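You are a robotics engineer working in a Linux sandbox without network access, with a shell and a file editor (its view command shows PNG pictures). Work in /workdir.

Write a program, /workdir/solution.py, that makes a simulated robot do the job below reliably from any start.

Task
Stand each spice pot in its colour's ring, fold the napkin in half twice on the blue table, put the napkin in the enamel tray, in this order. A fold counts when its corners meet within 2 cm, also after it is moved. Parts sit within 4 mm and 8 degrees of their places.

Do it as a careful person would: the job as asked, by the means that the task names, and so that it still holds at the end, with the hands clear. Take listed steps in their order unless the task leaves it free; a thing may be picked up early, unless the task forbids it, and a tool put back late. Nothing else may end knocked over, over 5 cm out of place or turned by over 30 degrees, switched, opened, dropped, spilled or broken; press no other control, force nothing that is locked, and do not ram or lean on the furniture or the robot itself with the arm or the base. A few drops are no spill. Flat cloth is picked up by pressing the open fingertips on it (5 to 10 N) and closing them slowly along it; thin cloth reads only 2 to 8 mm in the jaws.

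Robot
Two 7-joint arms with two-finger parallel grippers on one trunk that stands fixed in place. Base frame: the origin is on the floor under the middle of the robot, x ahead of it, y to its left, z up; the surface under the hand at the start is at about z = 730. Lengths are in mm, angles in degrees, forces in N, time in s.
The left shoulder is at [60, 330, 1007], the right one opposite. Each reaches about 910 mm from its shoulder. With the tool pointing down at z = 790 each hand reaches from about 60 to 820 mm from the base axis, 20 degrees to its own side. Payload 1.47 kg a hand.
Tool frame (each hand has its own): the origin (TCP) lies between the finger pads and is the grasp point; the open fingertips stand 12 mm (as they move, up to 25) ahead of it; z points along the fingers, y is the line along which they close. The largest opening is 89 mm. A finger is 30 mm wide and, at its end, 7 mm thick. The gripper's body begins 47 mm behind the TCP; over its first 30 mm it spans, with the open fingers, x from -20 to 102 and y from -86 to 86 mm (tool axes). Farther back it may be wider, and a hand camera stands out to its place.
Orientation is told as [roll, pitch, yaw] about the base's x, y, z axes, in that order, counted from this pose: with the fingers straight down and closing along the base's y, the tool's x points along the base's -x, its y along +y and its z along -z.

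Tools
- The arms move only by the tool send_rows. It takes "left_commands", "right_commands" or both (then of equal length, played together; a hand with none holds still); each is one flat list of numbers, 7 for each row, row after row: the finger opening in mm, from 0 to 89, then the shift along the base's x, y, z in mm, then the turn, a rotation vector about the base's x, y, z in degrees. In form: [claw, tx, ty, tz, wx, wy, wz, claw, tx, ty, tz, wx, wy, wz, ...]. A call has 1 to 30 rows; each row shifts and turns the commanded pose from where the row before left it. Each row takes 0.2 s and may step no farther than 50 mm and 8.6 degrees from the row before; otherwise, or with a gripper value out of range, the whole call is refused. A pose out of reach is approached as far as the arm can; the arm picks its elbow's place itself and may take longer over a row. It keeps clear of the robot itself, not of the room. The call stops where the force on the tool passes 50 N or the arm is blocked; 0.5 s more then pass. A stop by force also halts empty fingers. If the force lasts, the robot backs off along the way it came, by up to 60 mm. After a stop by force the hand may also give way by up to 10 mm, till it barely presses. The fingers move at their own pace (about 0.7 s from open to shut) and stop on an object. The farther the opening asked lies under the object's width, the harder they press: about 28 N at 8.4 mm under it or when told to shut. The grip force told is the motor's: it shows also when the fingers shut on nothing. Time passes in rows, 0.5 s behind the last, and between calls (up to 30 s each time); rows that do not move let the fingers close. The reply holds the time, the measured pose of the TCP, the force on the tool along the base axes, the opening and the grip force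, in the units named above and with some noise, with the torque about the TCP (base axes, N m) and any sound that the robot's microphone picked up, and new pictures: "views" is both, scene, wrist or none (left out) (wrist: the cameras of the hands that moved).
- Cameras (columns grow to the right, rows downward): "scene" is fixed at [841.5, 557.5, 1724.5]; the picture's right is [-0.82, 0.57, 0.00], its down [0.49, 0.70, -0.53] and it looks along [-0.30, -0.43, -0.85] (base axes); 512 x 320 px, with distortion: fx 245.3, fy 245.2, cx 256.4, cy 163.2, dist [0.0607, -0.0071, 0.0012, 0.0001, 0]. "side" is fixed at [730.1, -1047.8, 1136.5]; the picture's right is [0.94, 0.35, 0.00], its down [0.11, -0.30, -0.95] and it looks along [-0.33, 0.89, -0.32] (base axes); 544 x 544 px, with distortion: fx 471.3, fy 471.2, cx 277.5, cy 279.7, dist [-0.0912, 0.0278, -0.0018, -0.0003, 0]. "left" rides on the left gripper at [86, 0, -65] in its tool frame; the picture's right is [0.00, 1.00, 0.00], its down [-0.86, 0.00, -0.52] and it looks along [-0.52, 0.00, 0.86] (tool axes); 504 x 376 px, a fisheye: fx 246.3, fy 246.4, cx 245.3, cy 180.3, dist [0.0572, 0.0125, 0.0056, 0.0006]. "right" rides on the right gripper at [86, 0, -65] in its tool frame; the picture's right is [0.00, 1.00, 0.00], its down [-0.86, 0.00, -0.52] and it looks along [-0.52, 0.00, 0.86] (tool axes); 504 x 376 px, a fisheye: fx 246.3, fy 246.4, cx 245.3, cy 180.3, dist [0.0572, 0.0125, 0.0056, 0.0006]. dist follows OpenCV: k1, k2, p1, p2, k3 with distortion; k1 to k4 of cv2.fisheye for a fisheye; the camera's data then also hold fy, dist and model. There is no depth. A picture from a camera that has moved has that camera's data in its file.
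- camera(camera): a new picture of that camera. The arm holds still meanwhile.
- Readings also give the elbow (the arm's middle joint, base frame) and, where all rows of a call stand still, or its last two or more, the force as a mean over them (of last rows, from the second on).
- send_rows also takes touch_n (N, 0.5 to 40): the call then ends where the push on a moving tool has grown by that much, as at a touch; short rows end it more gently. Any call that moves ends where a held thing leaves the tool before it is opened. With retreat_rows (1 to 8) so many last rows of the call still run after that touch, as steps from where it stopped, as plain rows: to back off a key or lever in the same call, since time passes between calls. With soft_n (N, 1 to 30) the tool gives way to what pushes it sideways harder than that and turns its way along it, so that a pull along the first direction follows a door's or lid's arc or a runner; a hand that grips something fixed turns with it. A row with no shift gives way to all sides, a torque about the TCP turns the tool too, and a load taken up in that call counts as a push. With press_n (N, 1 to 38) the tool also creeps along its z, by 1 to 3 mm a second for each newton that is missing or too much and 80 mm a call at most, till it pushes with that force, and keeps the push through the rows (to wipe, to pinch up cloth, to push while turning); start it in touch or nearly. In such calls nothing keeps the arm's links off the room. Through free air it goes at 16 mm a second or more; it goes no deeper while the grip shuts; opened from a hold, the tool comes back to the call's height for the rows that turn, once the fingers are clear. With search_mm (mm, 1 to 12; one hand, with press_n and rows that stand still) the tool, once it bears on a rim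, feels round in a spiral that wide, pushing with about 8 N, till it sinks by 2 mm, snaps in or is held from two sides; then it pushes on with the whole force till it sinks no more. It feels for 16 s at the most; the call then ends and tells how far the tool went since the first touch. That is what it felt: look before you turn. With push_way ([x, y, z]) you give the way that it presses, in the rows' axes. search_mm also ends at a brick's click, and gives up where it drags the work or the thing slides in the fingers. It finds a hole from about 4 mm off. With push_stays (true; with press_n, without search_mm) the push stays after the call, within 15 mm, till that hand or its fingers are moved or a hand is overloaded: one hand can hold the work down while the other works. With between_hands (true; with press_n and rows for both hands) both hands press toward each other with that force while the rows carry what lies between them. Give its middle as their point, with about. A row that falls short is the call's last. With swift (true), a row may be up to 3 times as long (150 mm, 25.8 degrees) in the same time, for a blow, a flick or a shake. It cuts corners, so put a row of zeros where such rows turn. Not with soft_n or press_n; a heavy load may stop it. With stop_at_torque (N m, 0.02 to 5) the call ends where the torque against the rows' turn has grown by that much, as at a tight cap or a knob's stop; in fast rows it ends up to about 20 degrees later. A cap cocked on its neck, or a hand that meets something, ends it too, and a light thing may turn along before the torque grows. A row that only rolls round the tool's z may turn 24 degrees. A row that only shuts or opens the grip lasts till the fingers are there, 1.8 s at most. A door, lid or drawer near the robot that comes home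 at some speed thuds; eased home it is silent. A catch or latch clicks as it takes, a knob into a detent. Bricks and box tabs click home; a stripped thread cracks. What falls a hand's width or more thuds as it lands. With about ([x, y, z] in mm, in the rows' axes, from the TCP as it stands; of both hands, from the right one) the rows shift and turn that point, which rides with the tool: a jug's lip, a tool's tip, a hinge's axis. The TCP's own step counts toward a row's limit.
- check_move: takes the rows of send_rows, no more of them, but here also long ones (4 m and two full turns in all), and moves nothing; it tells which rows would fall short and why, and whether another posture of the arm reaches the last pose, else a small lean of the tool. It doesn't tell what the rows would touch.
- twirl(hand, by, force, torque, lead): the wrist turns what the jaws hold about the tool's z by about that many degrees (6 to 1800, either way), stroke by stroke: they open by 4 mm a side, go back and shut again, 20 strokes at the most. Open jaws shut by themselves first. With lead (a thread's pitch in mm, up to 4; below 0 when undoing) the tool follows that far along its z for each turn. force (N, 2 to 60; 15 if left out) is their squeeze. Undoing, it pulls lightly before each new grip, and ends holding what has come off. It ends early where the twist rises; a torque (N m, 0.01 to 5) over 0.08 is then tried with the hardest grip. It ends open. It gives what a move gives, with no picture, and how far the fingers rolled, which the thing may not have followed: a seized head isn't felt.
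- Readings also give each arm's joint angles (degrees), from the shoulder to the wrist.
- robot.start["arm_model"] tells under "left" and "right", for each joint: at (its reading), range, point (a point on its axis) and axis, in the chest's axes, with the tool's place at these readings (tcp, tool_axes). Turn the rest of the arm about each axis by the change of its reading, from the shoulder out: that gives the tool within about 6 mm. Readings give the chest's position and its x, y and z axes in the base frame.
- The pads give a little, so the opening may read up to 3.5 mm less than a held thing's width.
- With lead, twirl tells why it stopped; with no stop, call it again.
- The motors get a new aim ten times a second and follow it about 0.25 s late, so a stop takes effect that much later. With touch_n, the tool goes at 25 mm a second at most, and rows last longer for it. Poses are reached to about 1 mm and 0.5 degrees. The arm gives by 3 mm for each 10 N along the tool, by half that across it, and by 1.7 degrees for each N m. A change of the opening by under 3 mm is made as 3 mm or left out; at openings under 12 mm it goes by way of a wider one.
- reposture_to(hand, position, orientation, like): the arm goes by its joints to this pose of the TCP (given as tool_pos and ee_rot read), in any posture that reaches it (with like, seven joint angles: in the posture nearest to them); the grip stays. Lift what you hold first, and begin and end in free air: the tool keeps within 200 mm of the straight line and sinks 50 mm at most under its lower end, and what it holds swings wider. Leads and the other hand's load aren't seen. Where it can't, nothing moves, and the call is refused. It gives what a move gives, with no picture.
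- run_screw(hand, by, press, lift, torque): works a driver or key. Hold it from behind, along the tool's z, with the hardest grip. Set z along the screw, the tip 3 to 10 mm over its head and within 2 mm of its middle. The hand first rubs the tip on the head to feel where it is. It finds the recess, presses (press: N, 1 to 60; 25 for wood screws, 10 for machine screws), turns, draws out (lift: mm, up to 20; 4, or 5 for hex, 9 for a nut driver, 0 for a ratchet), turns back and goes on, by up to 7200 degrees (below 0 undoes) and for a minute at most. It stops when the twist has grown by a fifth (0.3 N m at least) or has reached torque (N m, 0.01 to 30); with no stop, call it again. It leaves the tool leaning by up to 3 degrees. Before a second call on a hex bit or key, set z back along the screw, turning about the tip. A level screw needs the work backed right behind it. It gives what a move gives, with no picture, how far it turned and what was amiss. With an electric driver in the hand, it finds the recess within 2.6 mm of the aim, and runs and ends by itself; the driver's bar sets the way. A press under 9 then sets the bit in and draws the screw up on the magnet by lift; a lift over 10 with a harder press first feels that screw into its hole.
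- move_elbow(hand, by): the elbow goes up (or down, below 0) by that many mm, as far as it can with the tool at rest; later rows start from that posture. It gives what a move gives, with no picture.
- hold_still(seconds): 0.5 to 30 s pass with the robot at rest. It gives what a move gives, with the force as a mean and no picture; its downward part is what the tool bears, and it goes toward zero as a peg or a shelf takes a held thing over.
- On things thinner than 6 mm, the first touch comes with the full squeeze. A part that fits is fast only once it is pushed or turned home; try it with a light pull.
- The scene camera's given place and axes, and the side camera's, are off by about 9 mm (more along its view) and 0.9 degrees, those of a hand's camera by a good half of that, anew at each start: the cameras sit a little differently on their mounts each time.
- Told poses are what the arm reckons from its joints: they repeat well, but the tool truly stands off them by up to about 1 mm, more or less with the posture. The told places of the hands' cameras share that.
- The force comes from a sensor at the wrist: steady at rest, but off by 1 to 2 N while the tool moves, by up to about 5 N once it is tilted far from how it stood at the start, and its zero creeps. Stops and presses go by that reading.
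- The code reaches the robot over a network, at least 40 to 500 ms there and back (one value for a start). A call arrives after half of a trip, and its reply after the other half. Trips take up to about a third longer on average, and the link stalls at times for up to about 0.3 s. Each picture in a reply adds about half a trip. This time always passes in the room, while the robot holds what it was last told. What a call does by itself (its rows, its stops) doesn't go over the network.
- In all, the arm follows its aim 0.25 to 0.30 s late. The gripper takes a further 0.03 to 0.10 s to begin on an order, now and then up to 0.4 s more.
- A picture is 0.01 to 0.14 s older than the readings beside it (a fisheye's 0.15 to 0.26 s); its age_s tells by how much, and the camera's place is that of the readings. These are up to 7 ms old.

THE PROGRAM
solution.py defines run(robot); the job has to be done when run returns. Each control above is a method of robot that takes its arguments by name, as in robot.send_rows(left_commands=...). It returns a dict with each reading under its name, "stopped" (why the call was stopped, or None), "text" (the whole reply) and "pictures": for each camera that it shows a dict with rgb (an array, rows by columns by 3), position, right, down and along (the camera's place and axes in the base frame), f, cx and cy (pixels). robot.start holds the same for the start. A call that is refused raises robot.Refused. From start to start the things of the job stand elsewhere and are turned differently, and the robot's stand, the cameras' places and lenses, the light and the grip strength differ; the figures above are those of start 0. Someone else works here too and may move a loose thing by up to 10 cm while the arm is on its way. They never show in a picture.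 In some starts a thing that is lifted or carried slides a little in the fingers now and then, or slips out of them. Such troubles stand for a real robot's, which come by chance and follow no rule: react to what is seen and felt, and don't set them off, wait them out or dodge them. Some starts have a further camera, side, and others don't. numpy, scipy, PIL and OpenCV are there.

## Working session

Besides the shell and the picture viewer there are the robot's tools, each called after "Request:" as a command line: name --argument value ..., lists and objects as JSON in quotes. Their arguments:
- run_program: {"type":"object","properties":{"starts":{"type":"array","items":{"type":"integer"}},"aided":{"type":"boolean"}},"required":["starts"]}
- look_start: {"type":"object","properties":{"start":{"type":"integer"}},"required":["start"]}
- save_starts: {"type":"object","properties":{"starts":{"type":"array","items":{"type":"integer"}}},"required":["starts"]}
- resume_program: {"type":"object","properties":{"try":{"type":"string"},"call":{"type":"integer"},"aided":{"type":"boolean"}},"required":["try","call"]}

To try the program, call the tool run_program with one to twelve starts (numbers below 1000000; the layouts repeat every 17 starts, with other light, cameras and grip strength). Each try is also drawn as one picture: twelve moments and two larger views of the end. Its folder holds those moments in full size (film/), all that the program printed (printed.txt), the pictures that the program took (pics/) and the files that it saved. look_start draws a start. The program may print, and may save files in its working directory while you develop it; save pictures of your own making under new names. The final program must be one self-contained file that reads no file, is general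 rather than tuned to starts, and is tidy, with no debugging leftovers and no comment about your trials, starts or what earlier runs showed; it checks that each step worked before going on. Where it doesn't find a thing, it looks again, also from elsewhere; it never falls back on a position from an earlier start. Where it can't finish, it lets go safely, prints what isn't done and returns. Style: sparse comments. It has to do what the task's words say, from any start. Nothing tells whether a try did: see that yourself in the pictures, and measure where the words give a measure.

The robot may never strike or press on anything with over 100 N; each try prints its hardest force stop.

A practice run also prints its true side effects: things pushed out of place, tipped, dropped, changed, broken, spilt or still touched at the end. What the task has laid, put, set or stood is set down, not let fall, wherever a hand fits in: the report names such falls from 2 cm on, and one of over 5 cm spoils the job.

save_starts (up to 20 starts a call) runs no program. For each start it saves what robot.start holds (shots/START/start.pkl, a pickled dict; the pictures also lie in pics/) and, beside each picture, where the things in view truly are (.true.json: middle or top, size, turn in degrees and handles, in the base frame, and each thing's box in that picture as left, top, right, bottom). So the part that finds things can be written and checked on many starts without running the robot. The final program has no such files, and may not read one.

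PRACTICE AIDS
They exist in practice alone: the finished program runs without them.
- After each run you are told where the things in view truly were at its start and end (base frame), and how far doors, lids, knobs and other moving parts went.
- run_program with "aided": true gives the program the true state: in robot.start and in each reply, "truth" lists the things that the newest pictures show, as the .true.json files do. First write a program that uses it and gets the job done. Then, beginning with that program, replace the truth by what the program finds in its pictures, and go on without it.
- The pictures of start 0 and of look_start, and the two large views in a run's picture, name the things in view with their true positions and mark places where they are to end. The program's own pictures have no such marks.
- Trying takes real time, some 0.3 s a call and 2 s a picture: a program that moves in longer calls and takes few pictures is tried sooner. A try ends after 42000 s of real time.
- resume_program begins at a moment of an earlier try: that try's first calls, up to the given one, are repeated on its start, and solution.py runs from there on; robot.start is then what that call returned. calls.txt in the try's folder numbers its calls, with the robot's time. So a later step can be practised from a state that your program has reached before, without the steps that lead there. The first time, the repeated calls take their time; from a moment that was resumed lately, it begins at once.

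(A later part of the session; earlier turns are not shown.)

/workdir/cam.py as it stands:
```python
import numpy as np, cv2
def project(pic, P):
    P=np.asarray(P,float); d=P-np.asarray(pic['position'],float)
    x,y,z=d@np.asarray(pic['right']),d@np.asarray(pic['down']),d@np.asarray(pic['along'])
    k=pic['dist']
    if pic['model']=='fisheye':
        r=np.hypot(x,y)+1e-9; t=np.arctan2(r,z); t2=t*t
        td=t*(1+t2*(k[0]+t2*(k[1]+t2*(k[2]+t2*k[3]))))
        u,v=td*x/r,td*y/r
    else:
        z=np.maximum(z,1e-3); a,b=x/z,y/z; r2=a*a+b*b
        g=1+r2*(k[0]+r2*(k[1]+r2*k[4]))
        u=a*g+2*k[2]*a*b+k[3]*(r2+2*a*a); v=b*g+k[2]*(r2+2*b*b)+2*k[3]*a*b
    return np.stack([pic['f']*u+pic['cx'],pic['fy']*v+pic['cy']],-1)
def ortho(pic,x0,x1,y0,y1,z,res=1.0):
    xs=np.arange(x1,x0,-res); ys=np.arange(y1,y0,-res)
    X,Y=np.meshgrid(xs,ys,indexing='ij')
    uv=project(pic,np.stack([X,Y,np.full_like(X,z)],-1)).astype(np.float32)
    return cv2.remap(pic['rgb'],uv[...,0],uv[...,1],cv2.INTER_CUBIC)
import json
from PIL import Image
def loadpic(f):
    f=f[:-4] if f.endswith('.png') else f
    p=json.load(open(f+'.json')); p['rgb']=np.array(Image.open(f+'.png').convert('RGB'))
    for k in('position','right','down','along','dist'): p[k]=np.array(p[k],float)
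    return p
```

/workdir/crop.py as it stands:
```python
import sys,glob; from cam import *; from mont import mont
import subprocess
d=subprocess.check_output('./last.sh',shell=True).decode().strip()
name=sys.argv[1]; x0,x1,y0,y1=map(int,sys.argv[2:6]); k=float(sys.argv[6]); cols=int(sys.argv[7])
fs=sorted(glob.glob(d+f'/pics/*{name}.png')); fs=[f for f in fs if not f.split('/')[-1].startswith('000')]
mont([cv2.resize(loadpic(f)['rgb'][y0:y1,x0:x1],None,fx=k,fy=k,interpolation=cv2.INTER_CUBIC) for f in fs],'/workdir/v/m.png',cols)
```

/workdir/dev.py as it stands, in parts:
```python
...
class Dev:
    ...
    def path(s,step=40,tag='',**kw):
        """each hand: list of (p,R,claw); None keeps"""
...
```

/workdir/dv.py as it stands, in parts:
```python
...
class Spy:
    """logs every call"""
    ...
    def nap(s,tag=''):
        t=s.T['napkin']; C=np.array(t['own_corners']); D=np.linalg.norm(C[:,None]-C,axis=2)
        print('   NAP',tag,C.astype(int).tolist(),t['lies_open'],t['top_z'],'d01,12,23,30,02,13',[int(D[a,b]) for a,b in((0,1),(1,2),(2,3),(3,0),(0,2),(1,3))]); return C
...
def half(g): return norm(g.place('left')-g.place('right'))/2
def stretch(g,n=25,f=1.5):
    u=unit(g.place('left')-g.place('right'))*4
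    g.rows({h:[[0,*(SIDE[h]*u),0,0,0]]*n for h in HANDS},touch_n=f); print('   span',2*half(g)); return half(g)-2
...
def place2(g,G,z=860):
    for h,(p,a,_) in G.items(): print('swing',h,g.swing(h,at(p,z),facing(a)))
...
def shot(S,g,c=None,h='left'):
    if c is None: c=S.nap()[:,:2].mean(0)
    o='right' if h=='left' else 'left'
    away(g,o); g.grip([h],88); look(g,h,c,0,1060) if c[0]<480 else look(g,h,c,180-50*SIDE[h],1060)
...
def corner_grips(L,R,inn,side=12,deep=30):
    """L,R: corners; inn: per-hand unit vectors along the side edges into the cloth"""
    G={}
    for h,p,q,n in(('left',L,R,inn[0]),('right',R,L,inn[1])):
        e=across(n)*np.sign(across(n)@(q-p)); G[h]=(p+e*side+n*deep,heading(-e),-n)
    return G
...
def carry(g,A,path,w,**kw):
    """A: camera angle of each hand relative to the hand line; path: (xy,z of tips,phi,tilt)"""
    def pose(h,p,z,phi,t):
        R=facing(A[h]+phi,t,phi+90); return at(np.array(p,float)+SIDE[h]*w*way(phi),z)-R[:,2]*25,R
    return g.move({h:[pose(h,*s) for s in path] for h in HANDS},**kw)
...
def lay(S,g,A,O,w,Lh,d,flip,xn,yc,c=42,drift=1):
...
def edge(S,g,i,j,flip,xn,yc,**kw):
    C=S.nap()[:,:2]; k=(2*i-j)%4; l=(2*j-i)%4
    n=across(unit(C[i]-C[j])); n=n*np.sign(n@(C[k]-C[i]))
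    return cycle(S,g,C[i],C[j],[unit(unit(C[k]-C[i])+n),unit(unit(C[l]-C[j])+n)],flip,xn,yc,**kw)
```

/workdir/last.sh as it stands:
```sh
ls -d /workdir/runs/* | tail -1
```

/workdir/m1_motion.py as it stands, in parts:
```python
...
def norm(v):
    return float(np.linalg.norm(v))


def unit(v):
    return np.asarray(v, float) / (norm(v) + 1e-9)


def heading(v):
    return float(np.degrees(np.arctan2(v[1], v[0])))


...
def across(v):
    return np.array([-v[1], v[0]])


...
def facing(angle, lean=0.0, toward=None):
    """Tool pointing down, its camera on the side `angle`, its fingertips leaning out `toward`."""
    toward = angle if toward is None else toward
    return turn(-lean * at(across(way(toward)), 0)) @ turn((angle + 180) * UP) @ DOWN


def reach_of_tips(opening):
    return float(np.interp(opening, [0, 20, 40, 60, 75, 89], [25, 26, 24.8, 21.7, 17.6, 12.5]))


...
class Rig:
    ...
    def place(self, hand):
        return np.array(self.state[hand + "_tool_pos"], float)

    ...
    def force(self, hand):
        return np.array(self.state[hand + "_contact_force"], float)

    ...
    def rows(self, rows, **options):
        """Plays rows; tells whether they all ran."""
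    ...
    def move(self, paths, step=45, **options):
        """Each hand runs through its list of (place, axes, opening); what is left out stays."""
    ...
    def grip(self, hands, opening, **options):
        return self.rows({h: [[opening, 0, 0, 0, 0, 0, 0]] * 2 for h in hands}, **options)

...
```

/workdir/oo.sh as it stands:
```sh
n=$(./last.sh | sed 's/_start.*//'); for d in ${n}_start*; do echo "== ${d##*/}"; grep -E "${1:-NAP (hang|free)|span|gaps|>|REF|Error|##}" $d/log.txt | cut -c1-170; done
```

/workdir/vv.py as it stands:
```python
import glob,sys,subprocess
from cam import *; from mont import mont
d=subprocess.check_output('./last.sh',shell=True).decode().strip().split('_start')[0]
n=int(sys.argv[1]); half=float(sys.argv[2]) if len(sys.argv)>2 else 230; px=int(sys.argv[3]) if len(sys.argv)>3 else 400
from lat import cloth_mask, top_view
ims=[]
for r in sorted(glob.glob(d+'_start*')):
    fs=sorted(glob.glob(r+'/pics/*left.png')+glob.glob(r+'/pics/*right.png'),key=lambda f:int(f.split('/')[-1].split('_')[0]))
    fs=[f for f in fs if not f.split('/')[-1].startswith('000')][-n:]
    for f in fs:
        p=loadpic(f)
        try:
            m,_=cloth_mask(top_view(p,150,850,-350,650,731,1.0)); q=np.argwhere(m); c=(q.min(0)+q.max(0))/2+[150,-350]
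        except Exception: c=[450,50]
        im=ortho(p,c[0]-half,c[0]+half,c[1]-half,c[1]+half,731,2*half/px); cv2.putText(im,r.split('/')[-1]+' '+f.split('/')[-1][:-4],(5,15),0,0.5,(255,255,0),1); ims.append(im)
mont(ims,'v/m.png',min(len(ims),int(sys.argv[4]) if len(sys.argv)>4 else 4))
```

Request:
resume_program --try "049_start16" --call 24 --aided true

```text
start 16: the program crashed; ended at 81 s after 6 calls; force stops 0; side effects: napkin is still touched; picture: runs/050_start16/film.png
truly, at the start (base frame, mm): spice stand middle [515.0, -252.0, 743.0], turned -7.0 degrees; salt pot middle [471.0, -522.0, 758.0], turned 3.0 degrees; pepper pot middle [625.0, -544.0, 758.0], turned 117.0 degrees; chilli pot middle [393.0, -359.0, 758.0], turned -164.0 degrees; turmeric pot middle [545.0, -506.0, 758.0], turned -131.0 degrees; coriander pot middle [652.0, -609.0, 758.0], turned 18.0 degrees; cumin pot middle [405.0, -569.0, 758.0], turned -68.0 degrees; ginger pot middle [550.0, -565.0, 758.0], turned 7.0 degrees; cloves pot middle [822.0, -533.0, 758.0], turned 72.0 degrees; napkin middle [525.0, 279.0, 749.0], its own corners [[441.0, 368.0, 735.0], [423.0, 161.0, 735.0], [593.0, 166.0, 735.0], [615.0, 386.0, 735.0]], 39% lying open; blue table top [640.0, -55.0, 730.0], turned -90.0 degrees; linen tray top [527.0, 278.0, 734.0], turned -88.0 degrees; enamel tray middle [527.0, 278.0, 742.0], turned -88.0 degrees; yellow t-shirt middle [730.0, -47.0, 763.0], its own corners (two of the hem, then the upper outer ends) [[677.0, -126.0, 732.0], [657.0, 49.0, 735.0], [725.0, 20.0, 731.0], [733.0, -69.0, 731.0]], the middle of its top edge [747.0, 17.0, 732.0], 18% lying open; folded teal t-shirt middle [778.0, -362.0, 761.0], turned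 -89.0 degrees
truly, at the end (base frame, mm): spice stand middle [515.0, -252.0, 743.0], turned -7.0 degrees; salt pot middle [471.0, -522.0, 758.0], turned 3.0 degrees; pepper pot middle [625.0, -544.0, 758.0], turned 117.0 degrees; chilli pot middle [393.0, -359.0, 758.0], turned -164.0 degrees; turmeric pot middle [545.0, -506.0, 758.0], turned -131.0 degrees; coriander pot middle [652.0, -609.0, 758.0], turned 18.0 degrees; cumin pot middle [405.0, -569.0, 758.0], turned -68.0 degrees; ginger pot middle [550.0, -565.0, 758.0], turned 7.0 degrees; cloves pot middle [822.0, -533.0, 758.0], turned 72.0 degrees; napkin middle [474.0, 57.0, 741.0], its own corners [[364.0, 232.0, 790.0], [521.0, 194.0, 754.0], [559.0, -89.0, 732.0], [308.0, -80.0, 731.0]], 74% lying open; blue table top [640.0, -55.0, 730.0], turned -90.0 degrees; linen tray top [350.0, 385.0, 734.0], turned 180.0 degrees; enamel tray middle [350.0, 385.0, 742.0], turned 180.0 degrees; yellow t-shirt middle [730.0, -47.0, 763.0], its own corners (two of the hem, then the upper outer ends) [[677.0, -126.0, 732.0], [657.0, 49.0, 735.0], [725.0, 20.0, 731.0], [733.0, -69.0, 731.0]], the middle of its top edge [747.0, 17.0, 732.0], 18% lying open
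Traceback (most recent call last):
  File "solution.py", line 5, in run
    edge(S,g,0,3,False,xn,yc); shot(S,g)
    ~~~~^^^^^^^^^^^^^^^^^^^^^
  File "/workdir/dv.py", line 268, in edge
    return cycle(S,g,C[i],C[j],[unit(unit(C[k]-C[i])+n),unit(unit(C[l]-C[j])+n)],flip,xn,yc,**kw)
  File "/workdir/dv.py", line 263, in cycle
    assert carry(g,A,[(m,780,phi,0),((m+[x0,yc])/2,930,(phi+90)/2,t)],w)
           ~~~~~^^^^^^^^^^^^^^^^^^^^^^^^^^^^^^^^^^^^^^^^^^^^^^^^^^^^^^^^
AssertionError
```

```bash
cd /workdir && ./oo.sh; python3 vv.py 1
```

```text
== 050_start16
   gaps [1.5, 5.6]
```

View /workdir/v/m.png

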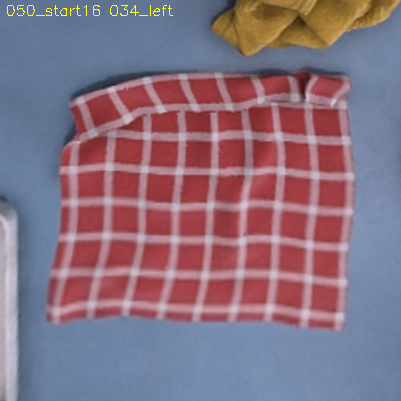

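```bash
cd /workdir && tail -7 $(./last.sh)/log.txt | cut -c1-330
```

```text
swing right True
3 send  2s t70  |l [356 223 758] y-99 F[0 0 0] gap40.5 g0 |r [343 -89 759] y90 F[0 0 0] gap40.0 g0
4 send press_n=10 5s t72  |l [358 222 755] y-98 F[-1  1 12] gap40.7 g1 |r [344 -89 755] y90 F[-2 -2 12] gap40.7 g2
5 send press_n=10 32s t80  |l [358 222 756] y-98 F[ 0 -1  7] gap1.5 g28 |r [344 -87 756] y90 F[-1  0  9] gap5.6 g3
   gaps [1.5, 5.6]
   NAP pinched [[350, 233, 730], [525, 194, 758], [560, -90, 732], [331, -95, 730]] 0.76 759.0 d01,12,23,30,02,13 [181, 287, 229, 328, 385, 349]
6 send  5s t81 stopped in row 3 (right hand): the held thing left the tool; |l [374 217 825] y-93 F[0 0 0] gap1.5 g28 |r [362 -86 824] y88 F[0 0 0] gap0.0 g22
```

```bash
cd /workdir && cat > solution.py <<'E'
import sys; sys.path.insert(0,'/workdir')
from dv import *
def run(robot):
    S=Spy(robot); g=Rig(S); S.nap(); prev=40
    for k in (34,28,22,16,10,4,0):
        g.rows({'right':[[k,0,0,reach_of_tips(k)-reach_of_tips(prev),0,0,0]]},press_n=10,views='wrist'); prev=k
        C=np.array(S.T['napkin']['own_corners']); print('##',k,g.gap('right'),g.state['right_gripper_force'],g.force('right'),g.state['right_wrist_torque'],g.place('right'),C[3],C[2],g.state['t'])
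    g.go('right',g.place('right')+[0,0,30],views='wrist'); print('##',g.gap('right'))
E
```

```text
(no output)
```

Request:
resume_program --try "050_start16" --call 28 --aided true

```text
start 16: the program ran to its end; ended at 82 s after 8 calls; force stops 0; side effects: napkin is still touched; picture: runs/051_start16/film.png
truly, at the start (base frame, mm): spice stand middle [515.0, -252.0, 743.0], turned -7.0 degrees; salt pot middle [471.0, -522.0, 758.0], turned 3.0 degrees; pepper pot middle [625.0, -544.0, 758.0], turned 117.0 degrees; chilli pot middle [393.0, -359.0, 758.0], turned -164.0 degrees; turmeric pot middle [545.0, -506.0, 758.0], turned -131.0 degrees; coriander pot middle [652.0, -609.0, 758.0], turned 18.0 degrees; cumin pot middle [405.0, -569.0, 758.0], turned -68.0 degrees; ginger pot middle [550.0, -565.0, 758.0], turned 7.0 degrees; cloves pot middle [822.0, -533.0, 758.0], turned 72.0 degrees; napkin middle [525.0, 279.0, 749.0], its own corners [[441.0, 368.0, 735.0], [423.0, 161.0, 735.0], [593.0, 166.0, 735.0], [615.0, 386.0, 735.0]], 39% lying open; blue table top [640.0, -55.0, 730.0], turned -90.0 degrees; linen tray top [527.0, 278.0, 734.0], turned -88.0 degrees; enamel tray middle [527.0, 278.0, 742.0], turned -88.0 degrees; yellow t-shirt middle [730.0, -47.0, 763.0], its own corners (two of the hem, then the upper outer ends) [[677.0, -126.0, 732.0], [657.0, 49.0, 735.0], [725.0, 20.0, 731.0], [733.0, -69.0, 731.0]], the middle of its top edge [747.0, 17.0, 732.0], 18% lying open; folded teal t-shirt middle [778.0, -362.0, 761.0], turned -89.0 degrees
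truly, at the end (base frame, mm): spice stand middle [515.0, -252.0, 743.0], turned -7.0 degrees; salt pot middle [471.0, -522.0, 758.0], turned 3.0 degrees; pepper pot middle [625.0, -544.0, 758.0], turned 117.0 degrees; chilli pot middle [393.0, -359.0, 758.0], turned -164.0 degrees; turmeric pot middle [545.0, -506.0, 758.0], turned -131.0 degrees; coriander pot middle [652.0, -609.0, 758.0], turned 18.0 degrees; cumin pot middle [405.0, -569.0, 758.0], turned -68.0 degrees; ginger pot middle [550.0, -565.0, 758.0], turned 7.0 degrees; cloves pot middle [822.0, -533.0, 758.0], turned 72.0 degrees; napkin middle [477.0, 47.0, 735.0], its own corners [[333.0, 237.0, 730.0], [541.0, 177.0, 761.0], [555.0, -103.0, 732.0], [337.0, -88.0, 739.0]], 79% lying open; blue table top [640.0, -55.0, 730.0], turned -90.0 degrees; linen tray top [350.0, 385.0, 734.0], turned 180.0 degrees; enamel tray middle [350.0, 385.0, 742.0], turned 180.0 degrees; yellow t-shirt middle [730.0, -47.0, 763.0], its own corners (two of the hem, then the upper outer ends) [[677.0, -126.0, 732.0], [657.0, 49.0, 735.0], [725.0, 20.0, 731.0], [733.0, -69.0, 731.0]], the middle of its top edge [747.0, 17.0, 732.0], 18% lying open
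```

```bash
cd /workdir && ./oo.sh; python3 crop.py right 165 325 140 260 2.6 4
```

```text
== 051_start16
## 34 34.0 1.3 [ 0.1 -0.1  8.5] [0.01, 0.01, -0.02] [344.4 -87.9 755.8] [321. -97. 730.] [569. -86. 732.] 72.7
## 28 28.0 2.8 [-0.6 -0.8 11.4] [0.01, -0.02, 0.01] [344.8 -87.6 756.1] [324. -97. 730.] [567. -90. 732.] 73.8
## 22 22.4 2.0 [-1.1 -0.8 11. ] [0.0, 0.03, -0.01] [344.2 -87.6 756.3] [326. -97. 730.] [564. -94. 732.] 75.0
## 16 16.0 1.9 [-0.1 -0.3 10.1] [0.02, -0.04, 0.0] [345.  -87.2 756.4] [330. -97. 730.] [562. -96. 732.] 76.2
## 10 7.1 4.3 [0.4 0.  9.5] [0.02, -0.04, 0.0] [344.5 -87.4 756.3] [333. -97. 730.] [ 558. -100.  732.] 77.9
## 4 3.6 0.0 [0.1 0.6 9.9] [-0.04, -0.03, 0.0] [344.5 -87.4 756.1] [329. -91. 730.] [ 558. -100.  732.] 79.8
## 0 1.5 28.2 [-0.1  0.5  9.5] [0.0, -0.07, 0.0] [344.5 -87.4 756. ] [330. -91. 730.] [ 559. -100.  732.] 81.0
## 1.5
```

View /workdir/v/m.png

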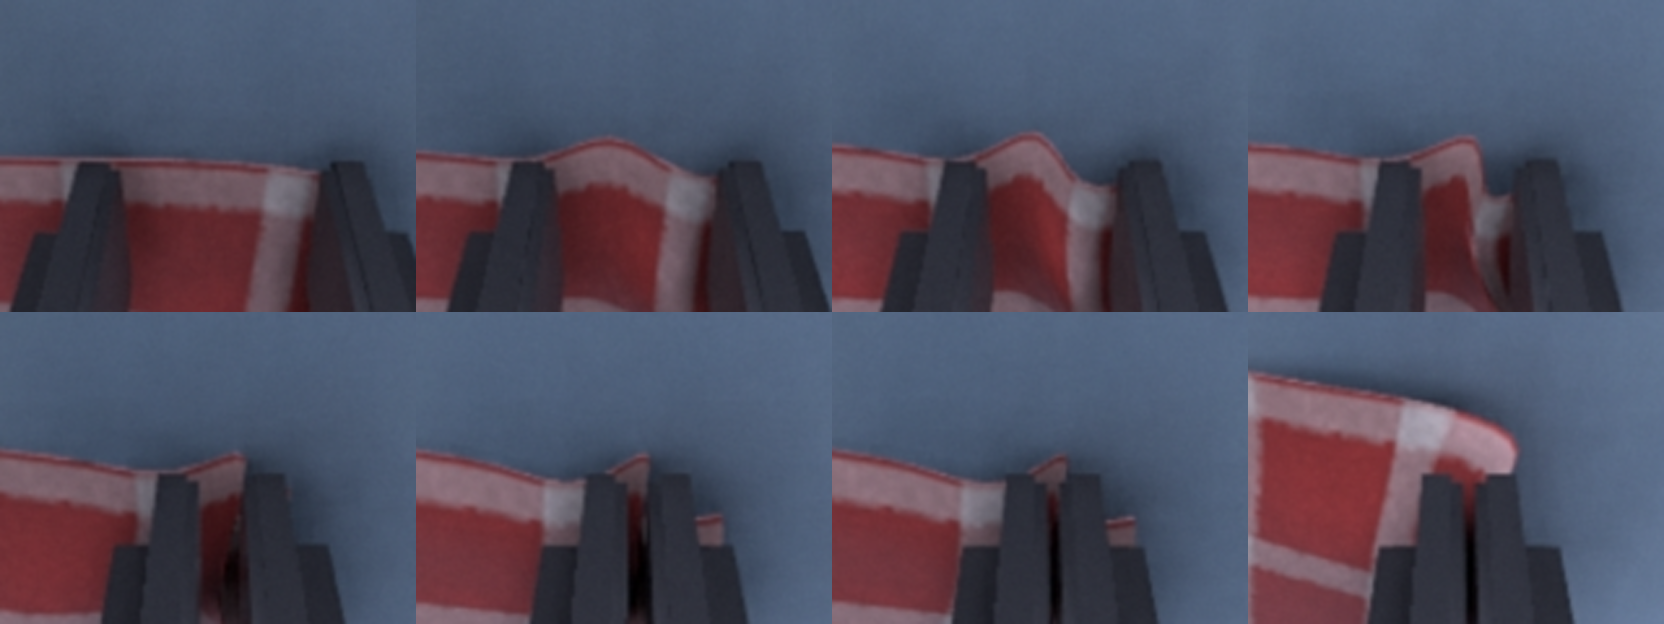

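```bash
cd /workdir && cat >> dv.py <<'E'
def pinch(g,G,c=46,z=731,force=8,rate=6.,above=50,look=False,lean=0,drift=0,last=16):
    P={}
    for h,(p,a,o) in G.items():
        R=facing(a,lean*norm(o),heading(-o)); P[h]=(at(p,z+c/2*np.sin(np.radians(lean*norm(o))))-R[:,2]*reach_of_tips(c),R)
    assert g.move({h:[(p+UP*d,R,c) for d in(above,3)] for h,(p,R) in P.items()})
    g.rows({h:[[c,0,0,0,0,0,0]]*3 for h in G},press_n=force)
    ks=np.linspace(c,last,int(round((c-last)/rate))+1)
    g.rows({h:[[k,*(o*drift*(j-k)/2),reach_of_tips(k)-reach_of_tips(j),0,0,0] for j,k in zip(ks,ks[1:])]+[[0,0,0,0,0,0,0]]*2 for h,(p,a,o) in G.items()},press_n=force,**({'views':'wrist'} if look else {}))
    print('   gaps',[(g.gap(h),g.state[h+'_gripper_force']) for h in G])
def held(g,hs=HANDS):
    for h in hs: assert 0.6<g.gap(h)<16,(h,g.gap(h))
def cycle(S,g,L,R,inn,flip,xn,yc,c=46,deep=31,side=10,lat=0.35):
    phi=heading(L-R)%360; phi=phi-360*(phi>270); G=corner_grips(L,R,inn,side,deep)
    d=1 if (inn[0]@way(phi-90)<0)!=flip else -1
    place2(g,G); pinch(g,G,c=c); held(g); S.nap('pinched')
    A={h:90-90*SIDE[h] for h in G}; m=(g.place('left')+g.place('right'))[:2]/2; w=half(g)-5; Lh=294
    x0=xn+215-d*175; t=-15*(d<0)
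    assert carry(g,A,[(m,780,phi,0),((m+[x0,yc])/2,930,(phi+90)/2,t)],w)
    return lay(S,g,A,{h:np.array([d,SIDE[h]*lat]) for h in G},w,Lh,d,flip,xn,yc,42)
E
cat > solution.py <<'E'
import sys; sys.path.insert(0,'/workdir')
from dv import *
def run(robot):
    S=Spy(robot); g=Rig(S); xn=210; yc=45
    edge(S,g,0,3,False,xn,yc); shot(S,g)
    edge(S,g,1,2,False,xn,yc); shot(S,g)
E
```

```text
(no output)
```

Request:
resume_program --try "049_start16" --call 24 --aided true

```text
start 16: the program ran to its end; ended at 136 s after 36 calls; force stops 0; side effects: none; picture: runs/052_start16/film.png
truly, at the start (base frame, mm): spice stand middle [515.0, -252.0, 743.0], turned -7.0 degrees; salt pot middle [471.0, -522.0, 758.0], turned 3.0 degrees; pepper pot middle [625.0, -544.0, 758.0], turned 117.0 degrees; chilli pot middle [393.0, -359.0, 758.0], turned -164.0 degrees; turmeric pot middle [545.0, -506.0, 758.0], turned -131.0 degrees; coriander pot middle [652.0, -609.0, 758.0], turned 18.0 degrees; cumin pot middle [405.0, -569.0, 758.0], turned -68.0 degrees; ginger pot middle [550.0, -565.0, 758.0], turned 7.0 degrees; cloves pot middle [822.0, -533.0, 758.0], turned 72.0 degrees; napkin middle [525.0, 279.0, 749.0], its own corners [[441.0, 368.0, 735.0], [423.0, 161.0, 735.0], [593.0, 166.0, 735.0], [615.0, 386.0, 735.0]], 39% lying open; blue table top [640.0, -55.0, 730.0], turned -90.0 degrees; linen tray top [527.0, 278.0, 734.0], turned -88.0 degrees; enamel tray middle [527.0, 278.0, 742.0], turned -88.0 degrees; yellow t-shirt middle [730.0, -47.0, 763.0], its own corners (two of the hem, then the upper outer ends) [[677.0, -126.0, 732.0], [657.0, 49.0, 735.0], [725.0, 20.0, 731.0], [733.0, -69.0, 731.0]], the middle of its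 top edge [747.0, 17.0, 732.0], 18% lying open; folded teal t-shirt middle [778.0, -362.0, 761.0], turned -89.0 degrees
truly, at the end (base frame, mm): spice stand middle [515.0, -252.0, 743.0], turned -7.0 degrees; salt pot middle [471.0, -522.0, 758.0], turned 3.0 degrees; pepper pot middle [625.0, -544.0, 758.0], turned 117.0 degrees; chilli pot middle [393.0, -359.0, 758.0], turned -164.0 degrees; turmeric pot middle [545.0, -506.0, 758.0], turned -131.0 degrees; coriander pot middle [652.0, -609.0, 758.0], turned 18.0 degrees; cumin pot middle [405.0, -569.0, 758.0], turned -68.0 degrees; ginger pot middle [550.0, -565.0, 758.0], turned 7.0 degrees; cloves pot middle [822.0, -533.0, 758.0], turned 72.0 degrees; napkin middle [452.0, 43.0, 732.0], its own corners [[280.0, 217.0, 731.0], [612.0, 212.0, 731.0], [618.0, -118.0, 733.0], [282.0, -121.0, 731.0]], 98% lying open; blue table top [640.0, -55.0, 730.0], turned -90.0 degrees; linen tray top [350.0, 385.0, 734.0], turned 180.0 degrees; yellow t-shirt middle [730.0, -47.0, 763.0], its own corners (two of the hem, then the upper outer ends) [[677.0, -126.0, 732.0], [657.0, 49.0, 735.0], [725.0, 20.0, 731.0], [733.0, -69.0, 731.0]], the middle of its top edge [747.0, 17.0, 732.0], 18% lying open; inner sleeve middle [470.0, -765.0, 767.0], turned 0.0 degrees
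```

```bash
cd /workdir && ./oo.sh; python3 vv.py 2
```

```text
== 052_start16
   gaps [(2.0, 27.8), (2.0, 27.0)]
   span 316.40184892000866
   NAP hang [[623, 214, 1035], [629, 197, 765], [641, -110, 765], [618, -123, 1033]] 0.07 1064.0 d01,12,23,30,02,13 [270, 307, 269, 337, 422, 417]
   NAP free [[237, 217, 731], [565, 202, 731], [566, -117, 741], [239, -124, 731]] 0.97 741.0 d01,12,23,30,02,13 [328, 319, 327, 341, 468, 461]
   gaps [(2.0, 24.4), (2.0, 22.7)]
   span 315.2001427664651
   NAP hang [[239, 219, 759], [237, 211, 1035], [238, -126, 1035], [235, -119, 760]] 0.07 1066.0 d01,12,23,30,02,13 [276, 337, 275, 338, 441, 429]
   NAP free [[280, 217, 731], [612, 212, 731], [618, -118, 733], [282, -121, 731]] 0.98 748.0 d01,12,23,30,02,13 [332, 330, 336, 338, 475, 468]
```

View /workdir/v/m.png

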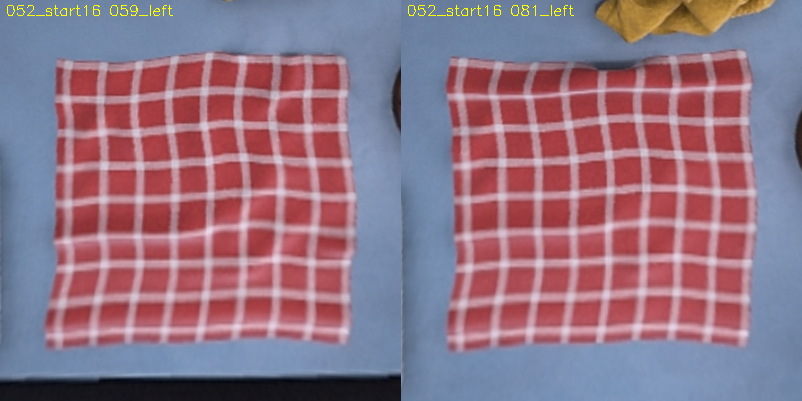

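```bash
cd /workdir && grep camera runs/052_start16/calls.txt; cat >> dv.py <<'E'
def crease(g,L,R,c,side=12,force=8):
    e=unit(L-R); G={'left':(L-e*side,heading(e),e*0),'right':(R+e*side,heading(-e),e*0)}
    place2(g,G); pinch(g,G,c=c,force=force); held(g); return (L+R)/2,heading(e)
def offs(S,pairs,phi=90):
    C=np.array(S.T['napkin']['own_corners']); B=np.array([at(way(phi),0),at(way(phi-90),0),UP]); print('   ## offs (along,across,z)',[(B@(C[a]-C[b])).round().astype(int).tolist() for a,b in pairs])
A2={'left':0,'right':180}
def lay_half(S,g,o,phi,d,w,Lh,pairs,z=731,top=735):
    n=way(phi-90)*d; P=lambda s:o+n*(s-85)
    assert carry(g,A2,[(P(-15),z+Lh+25,phi,0)],w); g.grip(HANDS,0); offs(S,pairs,phi)
    assert carry(g,A2,[(P(-20),z+Lh+4,phi,0),(P(25),z+Lh-20,phi,0),(P(Lh-25),z+35,phi,0),(P(Lh+5),z+15,phi,0),(P(Lh+12),top,phi,0)],w,step=20); offs(S,pairs,phi)
    g.grip(HANDS,16); g.move({h:[(g.place(h)+at(n*28,3),),(g.place(h)+at(n*35,70),)] for h in HANDS},step=15); S.nap('free'); offs(S,pairs,phi)
E
cat > solution.py <<'E'
import sys; sys.path.insert(0,'/workdir')
from dv import *
def run(robot):
    S=Spy(robot); g=Rig(S); C=S.nap()[:,:2]; xn=210; yc=45; pairs=[(0,1),(3,2)]
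    m,phi=crease(g,(C[0]+C[1])/2,(C[3]+C[2])/2,46); S.nap()
    w=half(g)-3; assert carry(g,A2,[(m,915,phi,0)],w,step=25); w=stretch(g,8); offs(S,pairs)
    lay_half(S,g,np.array([xn+200,yc]),135,1,w,155,pairs); shot(S,g)
    C=S.nap()[:,:2]; n=way(45); b=C.mean(0); top=(C[0]+C[3])/2; print('   ## mid',b,top,(C[1]+C[2])/2)
    e=unit(C[0]+C[1]-C[2]-C[3]); n=-across(e)
    m,phi=crease(g,b+n*162,b,78); S.nap(); pairs=[(0,1),(3,2),(0,3),(1,2)]
    w=half(g)-2; assert carry(g,A2,[(m,915,phi,0)],w,step=25); w=stretch(g,5); offs(S,pairs,phi)
    lay_half(S,g,np.array([xn+200,yc]),90,1,w,140,pairs,top=738); shot(S,g)
E
```

```text
24 63.2 s camera
42 101.9 s camera
60 135.6 s camera
```

```bash
cd /workdir; ls; echo; cat solution.py; echo ------; cat m1_motion.py
```

```text
__pycache__
cam.py
crop.py
dev.py
dump.py
dump2.py
dv.py
kin.py
last.sh
lat.py
m1_motion.py
map.py
mont.py
o.sh
oo.sh
orth.py
pics
runs
shots
show.sh
solution.py
start0
t1.py
t2.py
t3.py
t4.py
truth.py
v
v.sh
vv.py
zoom.py

import sys; sys.path.insert(0,'/workdir')
from dv import *
def run(robot):
    S=Spy(robot); g=Rig(S); C=S.nap()[:,:2]; xn=210; yc=45; pairs=[(0,1),(3,2)]
    m,phi=crease(g,(C[0]+C[1])/2,(C[3]+C[2])/2,46); S.nap()
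    w=half(g)-3; assert carry(g,A2,[(m,915,phi,0)],w,step=25); w=stretch(g,8); offs(S,pairs)
    lay_half(S,g,np.array([xn+200,yc]),135,1,w,155,pairs); shot(S,g)
    C=S.nap()[:,:2]; n=way(45); b=C.mean(0); top=(C[0]+C[3])/2; print('   ## mid',b,top,(C[1]+C[2])/2)
    e=unit(C[0]+C[1]-C[2]-C[3]); n=-across(e)
    m,phi=crease(g,b+n*162,b,78); S.nap(); pairs=[(0,1),(3,2),(0,3),(1,2)]
    w=half(g)-2; assert carry(g,A2,[(m,915,phi,0)],w,step=25); w=stretch(g,5); offs(S,pairs,phi)
    lay_half(S,g,np.array([xn+200,yc]),90,1,w,140,pairs,top=738); shot(S,g)
------
import numpy as np
import cv2
from scipy import ndimage as ndi
from scipy.optimize import least_squares, linear_sum_assignment
from scipy.spatial.transform import Rotation

HANDS = ("left", "right")
SIDE = {"left": 1, "right": -1}
DOWN = np.diag([-1.0, 1.0, -1.0])
UP = np.array([0.0, 0.0, 1.0])
OPEN = 88


class Trouble(Exception):
    pass


def norm(v):
    return float(np.linalg.norm(v))


def unit(v):
    return np.asarray(v, float) / (norm(v) + 1e-9)


def heading(v):
    return float(np.degrees(np.arctan2(v[1], v[0])))


def way(angle):
    return np.array([np.cos(np.radians(angle)), np.sin(np.radians(angle))])


def across(v):
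    return np.array([-v[1], v[0]])


def wrap(angle, period=360):
    return (angle + period / 2) % period - period / 2


def at(xy, z):
    return np.array([xy[0], xy[1], z], float)


def turn(vector):
    return Rotation.from_rotvec(vector, degrees=True).as_matrix()


def facing(angle, lean=0.0, toward=None):
    """Tool pointing down, its camera on the side `angle`, its fingertips leaning out `toward`."""
    toward = angle if toward is None else toward
    return turn(-lean * at(across(way(toward)), 0)) @ turn((angle + 180) * UP) @ DOWN


def reach_of_tips(opening):
    return float(np.interp(opening, [0, 20, 40, 60, 75, 89], [25, 26, 24.8, 21.7, 17.6, 12.5]))


class Arm:
    def __init__(self, model, start):
        axes, chest = np.array(start["chest axes"], float), np.array(start["chest position"], float)
        self.zero, self.range = np.array(model["at"], float), np.array(model["range"], float)
        self.points = np.array(model["point"]) @ axes + chest
        self.axes = np.array([unit(a) for a in np.array(model["axis"]) @ axes])
        self.tcp = np.array(model["tcp"]) @ axes + chest
        self.tool = (np.array(model["tool_axes"]) @ axes).T
        self.shoulder = self.points[1]

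    def forward(self, q):
        R, t, points, axes = np.eye(3), np.zeros(3), [], []
        for point, axis, angle in zip(self.points, self.axes, q - self.zero):
            points.append(R @ point + t)
            axes.append(R @ axis)
            Q = cv2.Rodrigues(axes[-1] * np.radians(angle))[0]
            R, t = Q @ R, Q @ (t - points[-1]) + points[-1]
        return R @ self.tcp + t, R @ self.tool, np.array(points), np.array(axes)

    def posture(self, p, R):
        """Joint angles with the elbow up for this pose, or None."""
        q = np.array([heading(p - self.shoulder) * np.sign(self.axes[0, 2]), 10, 0, 100, 0, 70, 0.0])
        _, now, _, axes = self.forward(q)
        q[6] = Rotation.from_matrix(R @ now.T).as_rotvec(degrees=True) @ axes[6]
        freedom = np.array([1, 1, 0.02, 1, 1, 1, 1])
        for _ in range(40):
            x, now, points, axes = self.forward(q)
            error = np.r_[p - x, 200 * Rotation.from_matrix(R @ now.T).as_rotvec()]
            if norm(error) < 1:
                q[6] = wrap(q[6])
                return q
            J = np.vstack([np.cross(axes, x - points).T, 200 * axes.T])
            dq = np.degrees(freedom * (J.T @ np.linalg.solve(J * freedom @ J.T + 200 * np.eye(6), error)))
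            q += dq * min(1, 20 / np.abs(dq).max())
            q[:6] = np.clip(q[:6], self.range[:6, 0] + 3, self.range[:6, 1] - 3)
            q[3] = max(q[3], 28)
        return None

    def reaches(self, p, R, wrist=165):
        q = self.posture(p, R)
        return q is not None and abs(q[6]) < wrist


class Rig:
    def __init__(self, robot):
        self.robot, self.state = robot, robot.start
        self.arm = {h: Arm(robot.start["arm_model"][h], robot.start) for h in HANDS}
        self.claw = {h: OPEN if self.gap(h) > 80 else self.gap(h) * (self.gap(h) > 15) for h in HANDS}

    def place(self, hand):
        return np.array(self.state[hand + "_tool_pos"], float)

    def axes(self, hand):
        return Rotation.from_euler("xyz", self.state[hand + "_ee_rot"], degrees=True).as_matrix() @ DOWN

    def gap(self, hand):
        return self.state[hand + "_finger_gap"]

    def force(self, hand):
        return np.array(self.state[hand + "_contact_force"], float)

    def joints(self, hand):
        return np.array(self.state[hand + "_joint angles"], float)

    def rows(self, rows, **options):
        """Plays rows; tells whether they all ran."""
        for hand, table in rows.items():
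            table = np.array(table, float).reshape(-1, 7)
            self.claw[hand] = table[-1, 0]
            options[hand + "_commands"] = table.ravel().tolist()
        self.state = self.robot.send_rows(**options)
        return not self.state["stopped"] and "out of reach" not in self.state["text"]

    def move(self, paths, step=45, **options):
        """Each hand runs through its list of (place, axes, opening); what is left out stays."""
        now = {h: (self.place(h), self.axes(h), self.claw[h]) for h in paths}
        rows = {h: [] for h in paths}
        for goals in zip(*paths.values()):
            legs = {}
            for hand, goal in zip(paths, goals):
                goal = [a if b is None else b for a, b in zip(now[hand], [*goal, None, None])]
                spin = Rotation.from_matrix(goal[1] @ now[hand][1].T).as_rotvec(degrees=True)
                legs[hand] = np.r_[np.asarray(goal[0], float) - now[hand][0], spin]
                now[hand] = goal
            n = int(np.ceil(max(max(norm(d[:3]) / step, norm(d[3:]) / 8, 1) for d in legs.values())))
            for hand, leg in legs.items():
                rows[hand] += [[now[hand][2], *(leg / n)]] * n
        count = len(next(iter(rows.values())))
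        return all(self.rows({h: r[k:k + 30] for h, r in rows.items()}, **options) for k in range(0, count, 30))

    def go(self, hand, place=None, axes=None, opening=None, **options):
        return self.move({hand: [(place, axes, opening)]}, **options)

    def grip(self, hands, opening, **options):
        return self.rows({h: [[opening, 0, 0, 0, 0, 0, 0]] * 2 for h in hands}, **options)

    def swing(self, hand, place, axes):
        """Through free air to a pose, with the elbow up and the wrist unwound."""
        place = np.asarray(place, float)
        q = self.arm[hand].posture(place, axes)
        if q is None:
            return False
        q[6] = np.clip(q[6], -172, 172)
        rot = Rotation.from_matrix(axes @ DOWN).as_euler("xyz", degrees=True)
        try:
            self.state = self.robot.reposture_to(
                hand=hand, position=place.tolist(), orientation=rot.tolist(), like=q.tolist())
        except self.robot.Refused:
            return False
        return not self.state["stopped"] and norm(self.place(hand) - place) < 8
```

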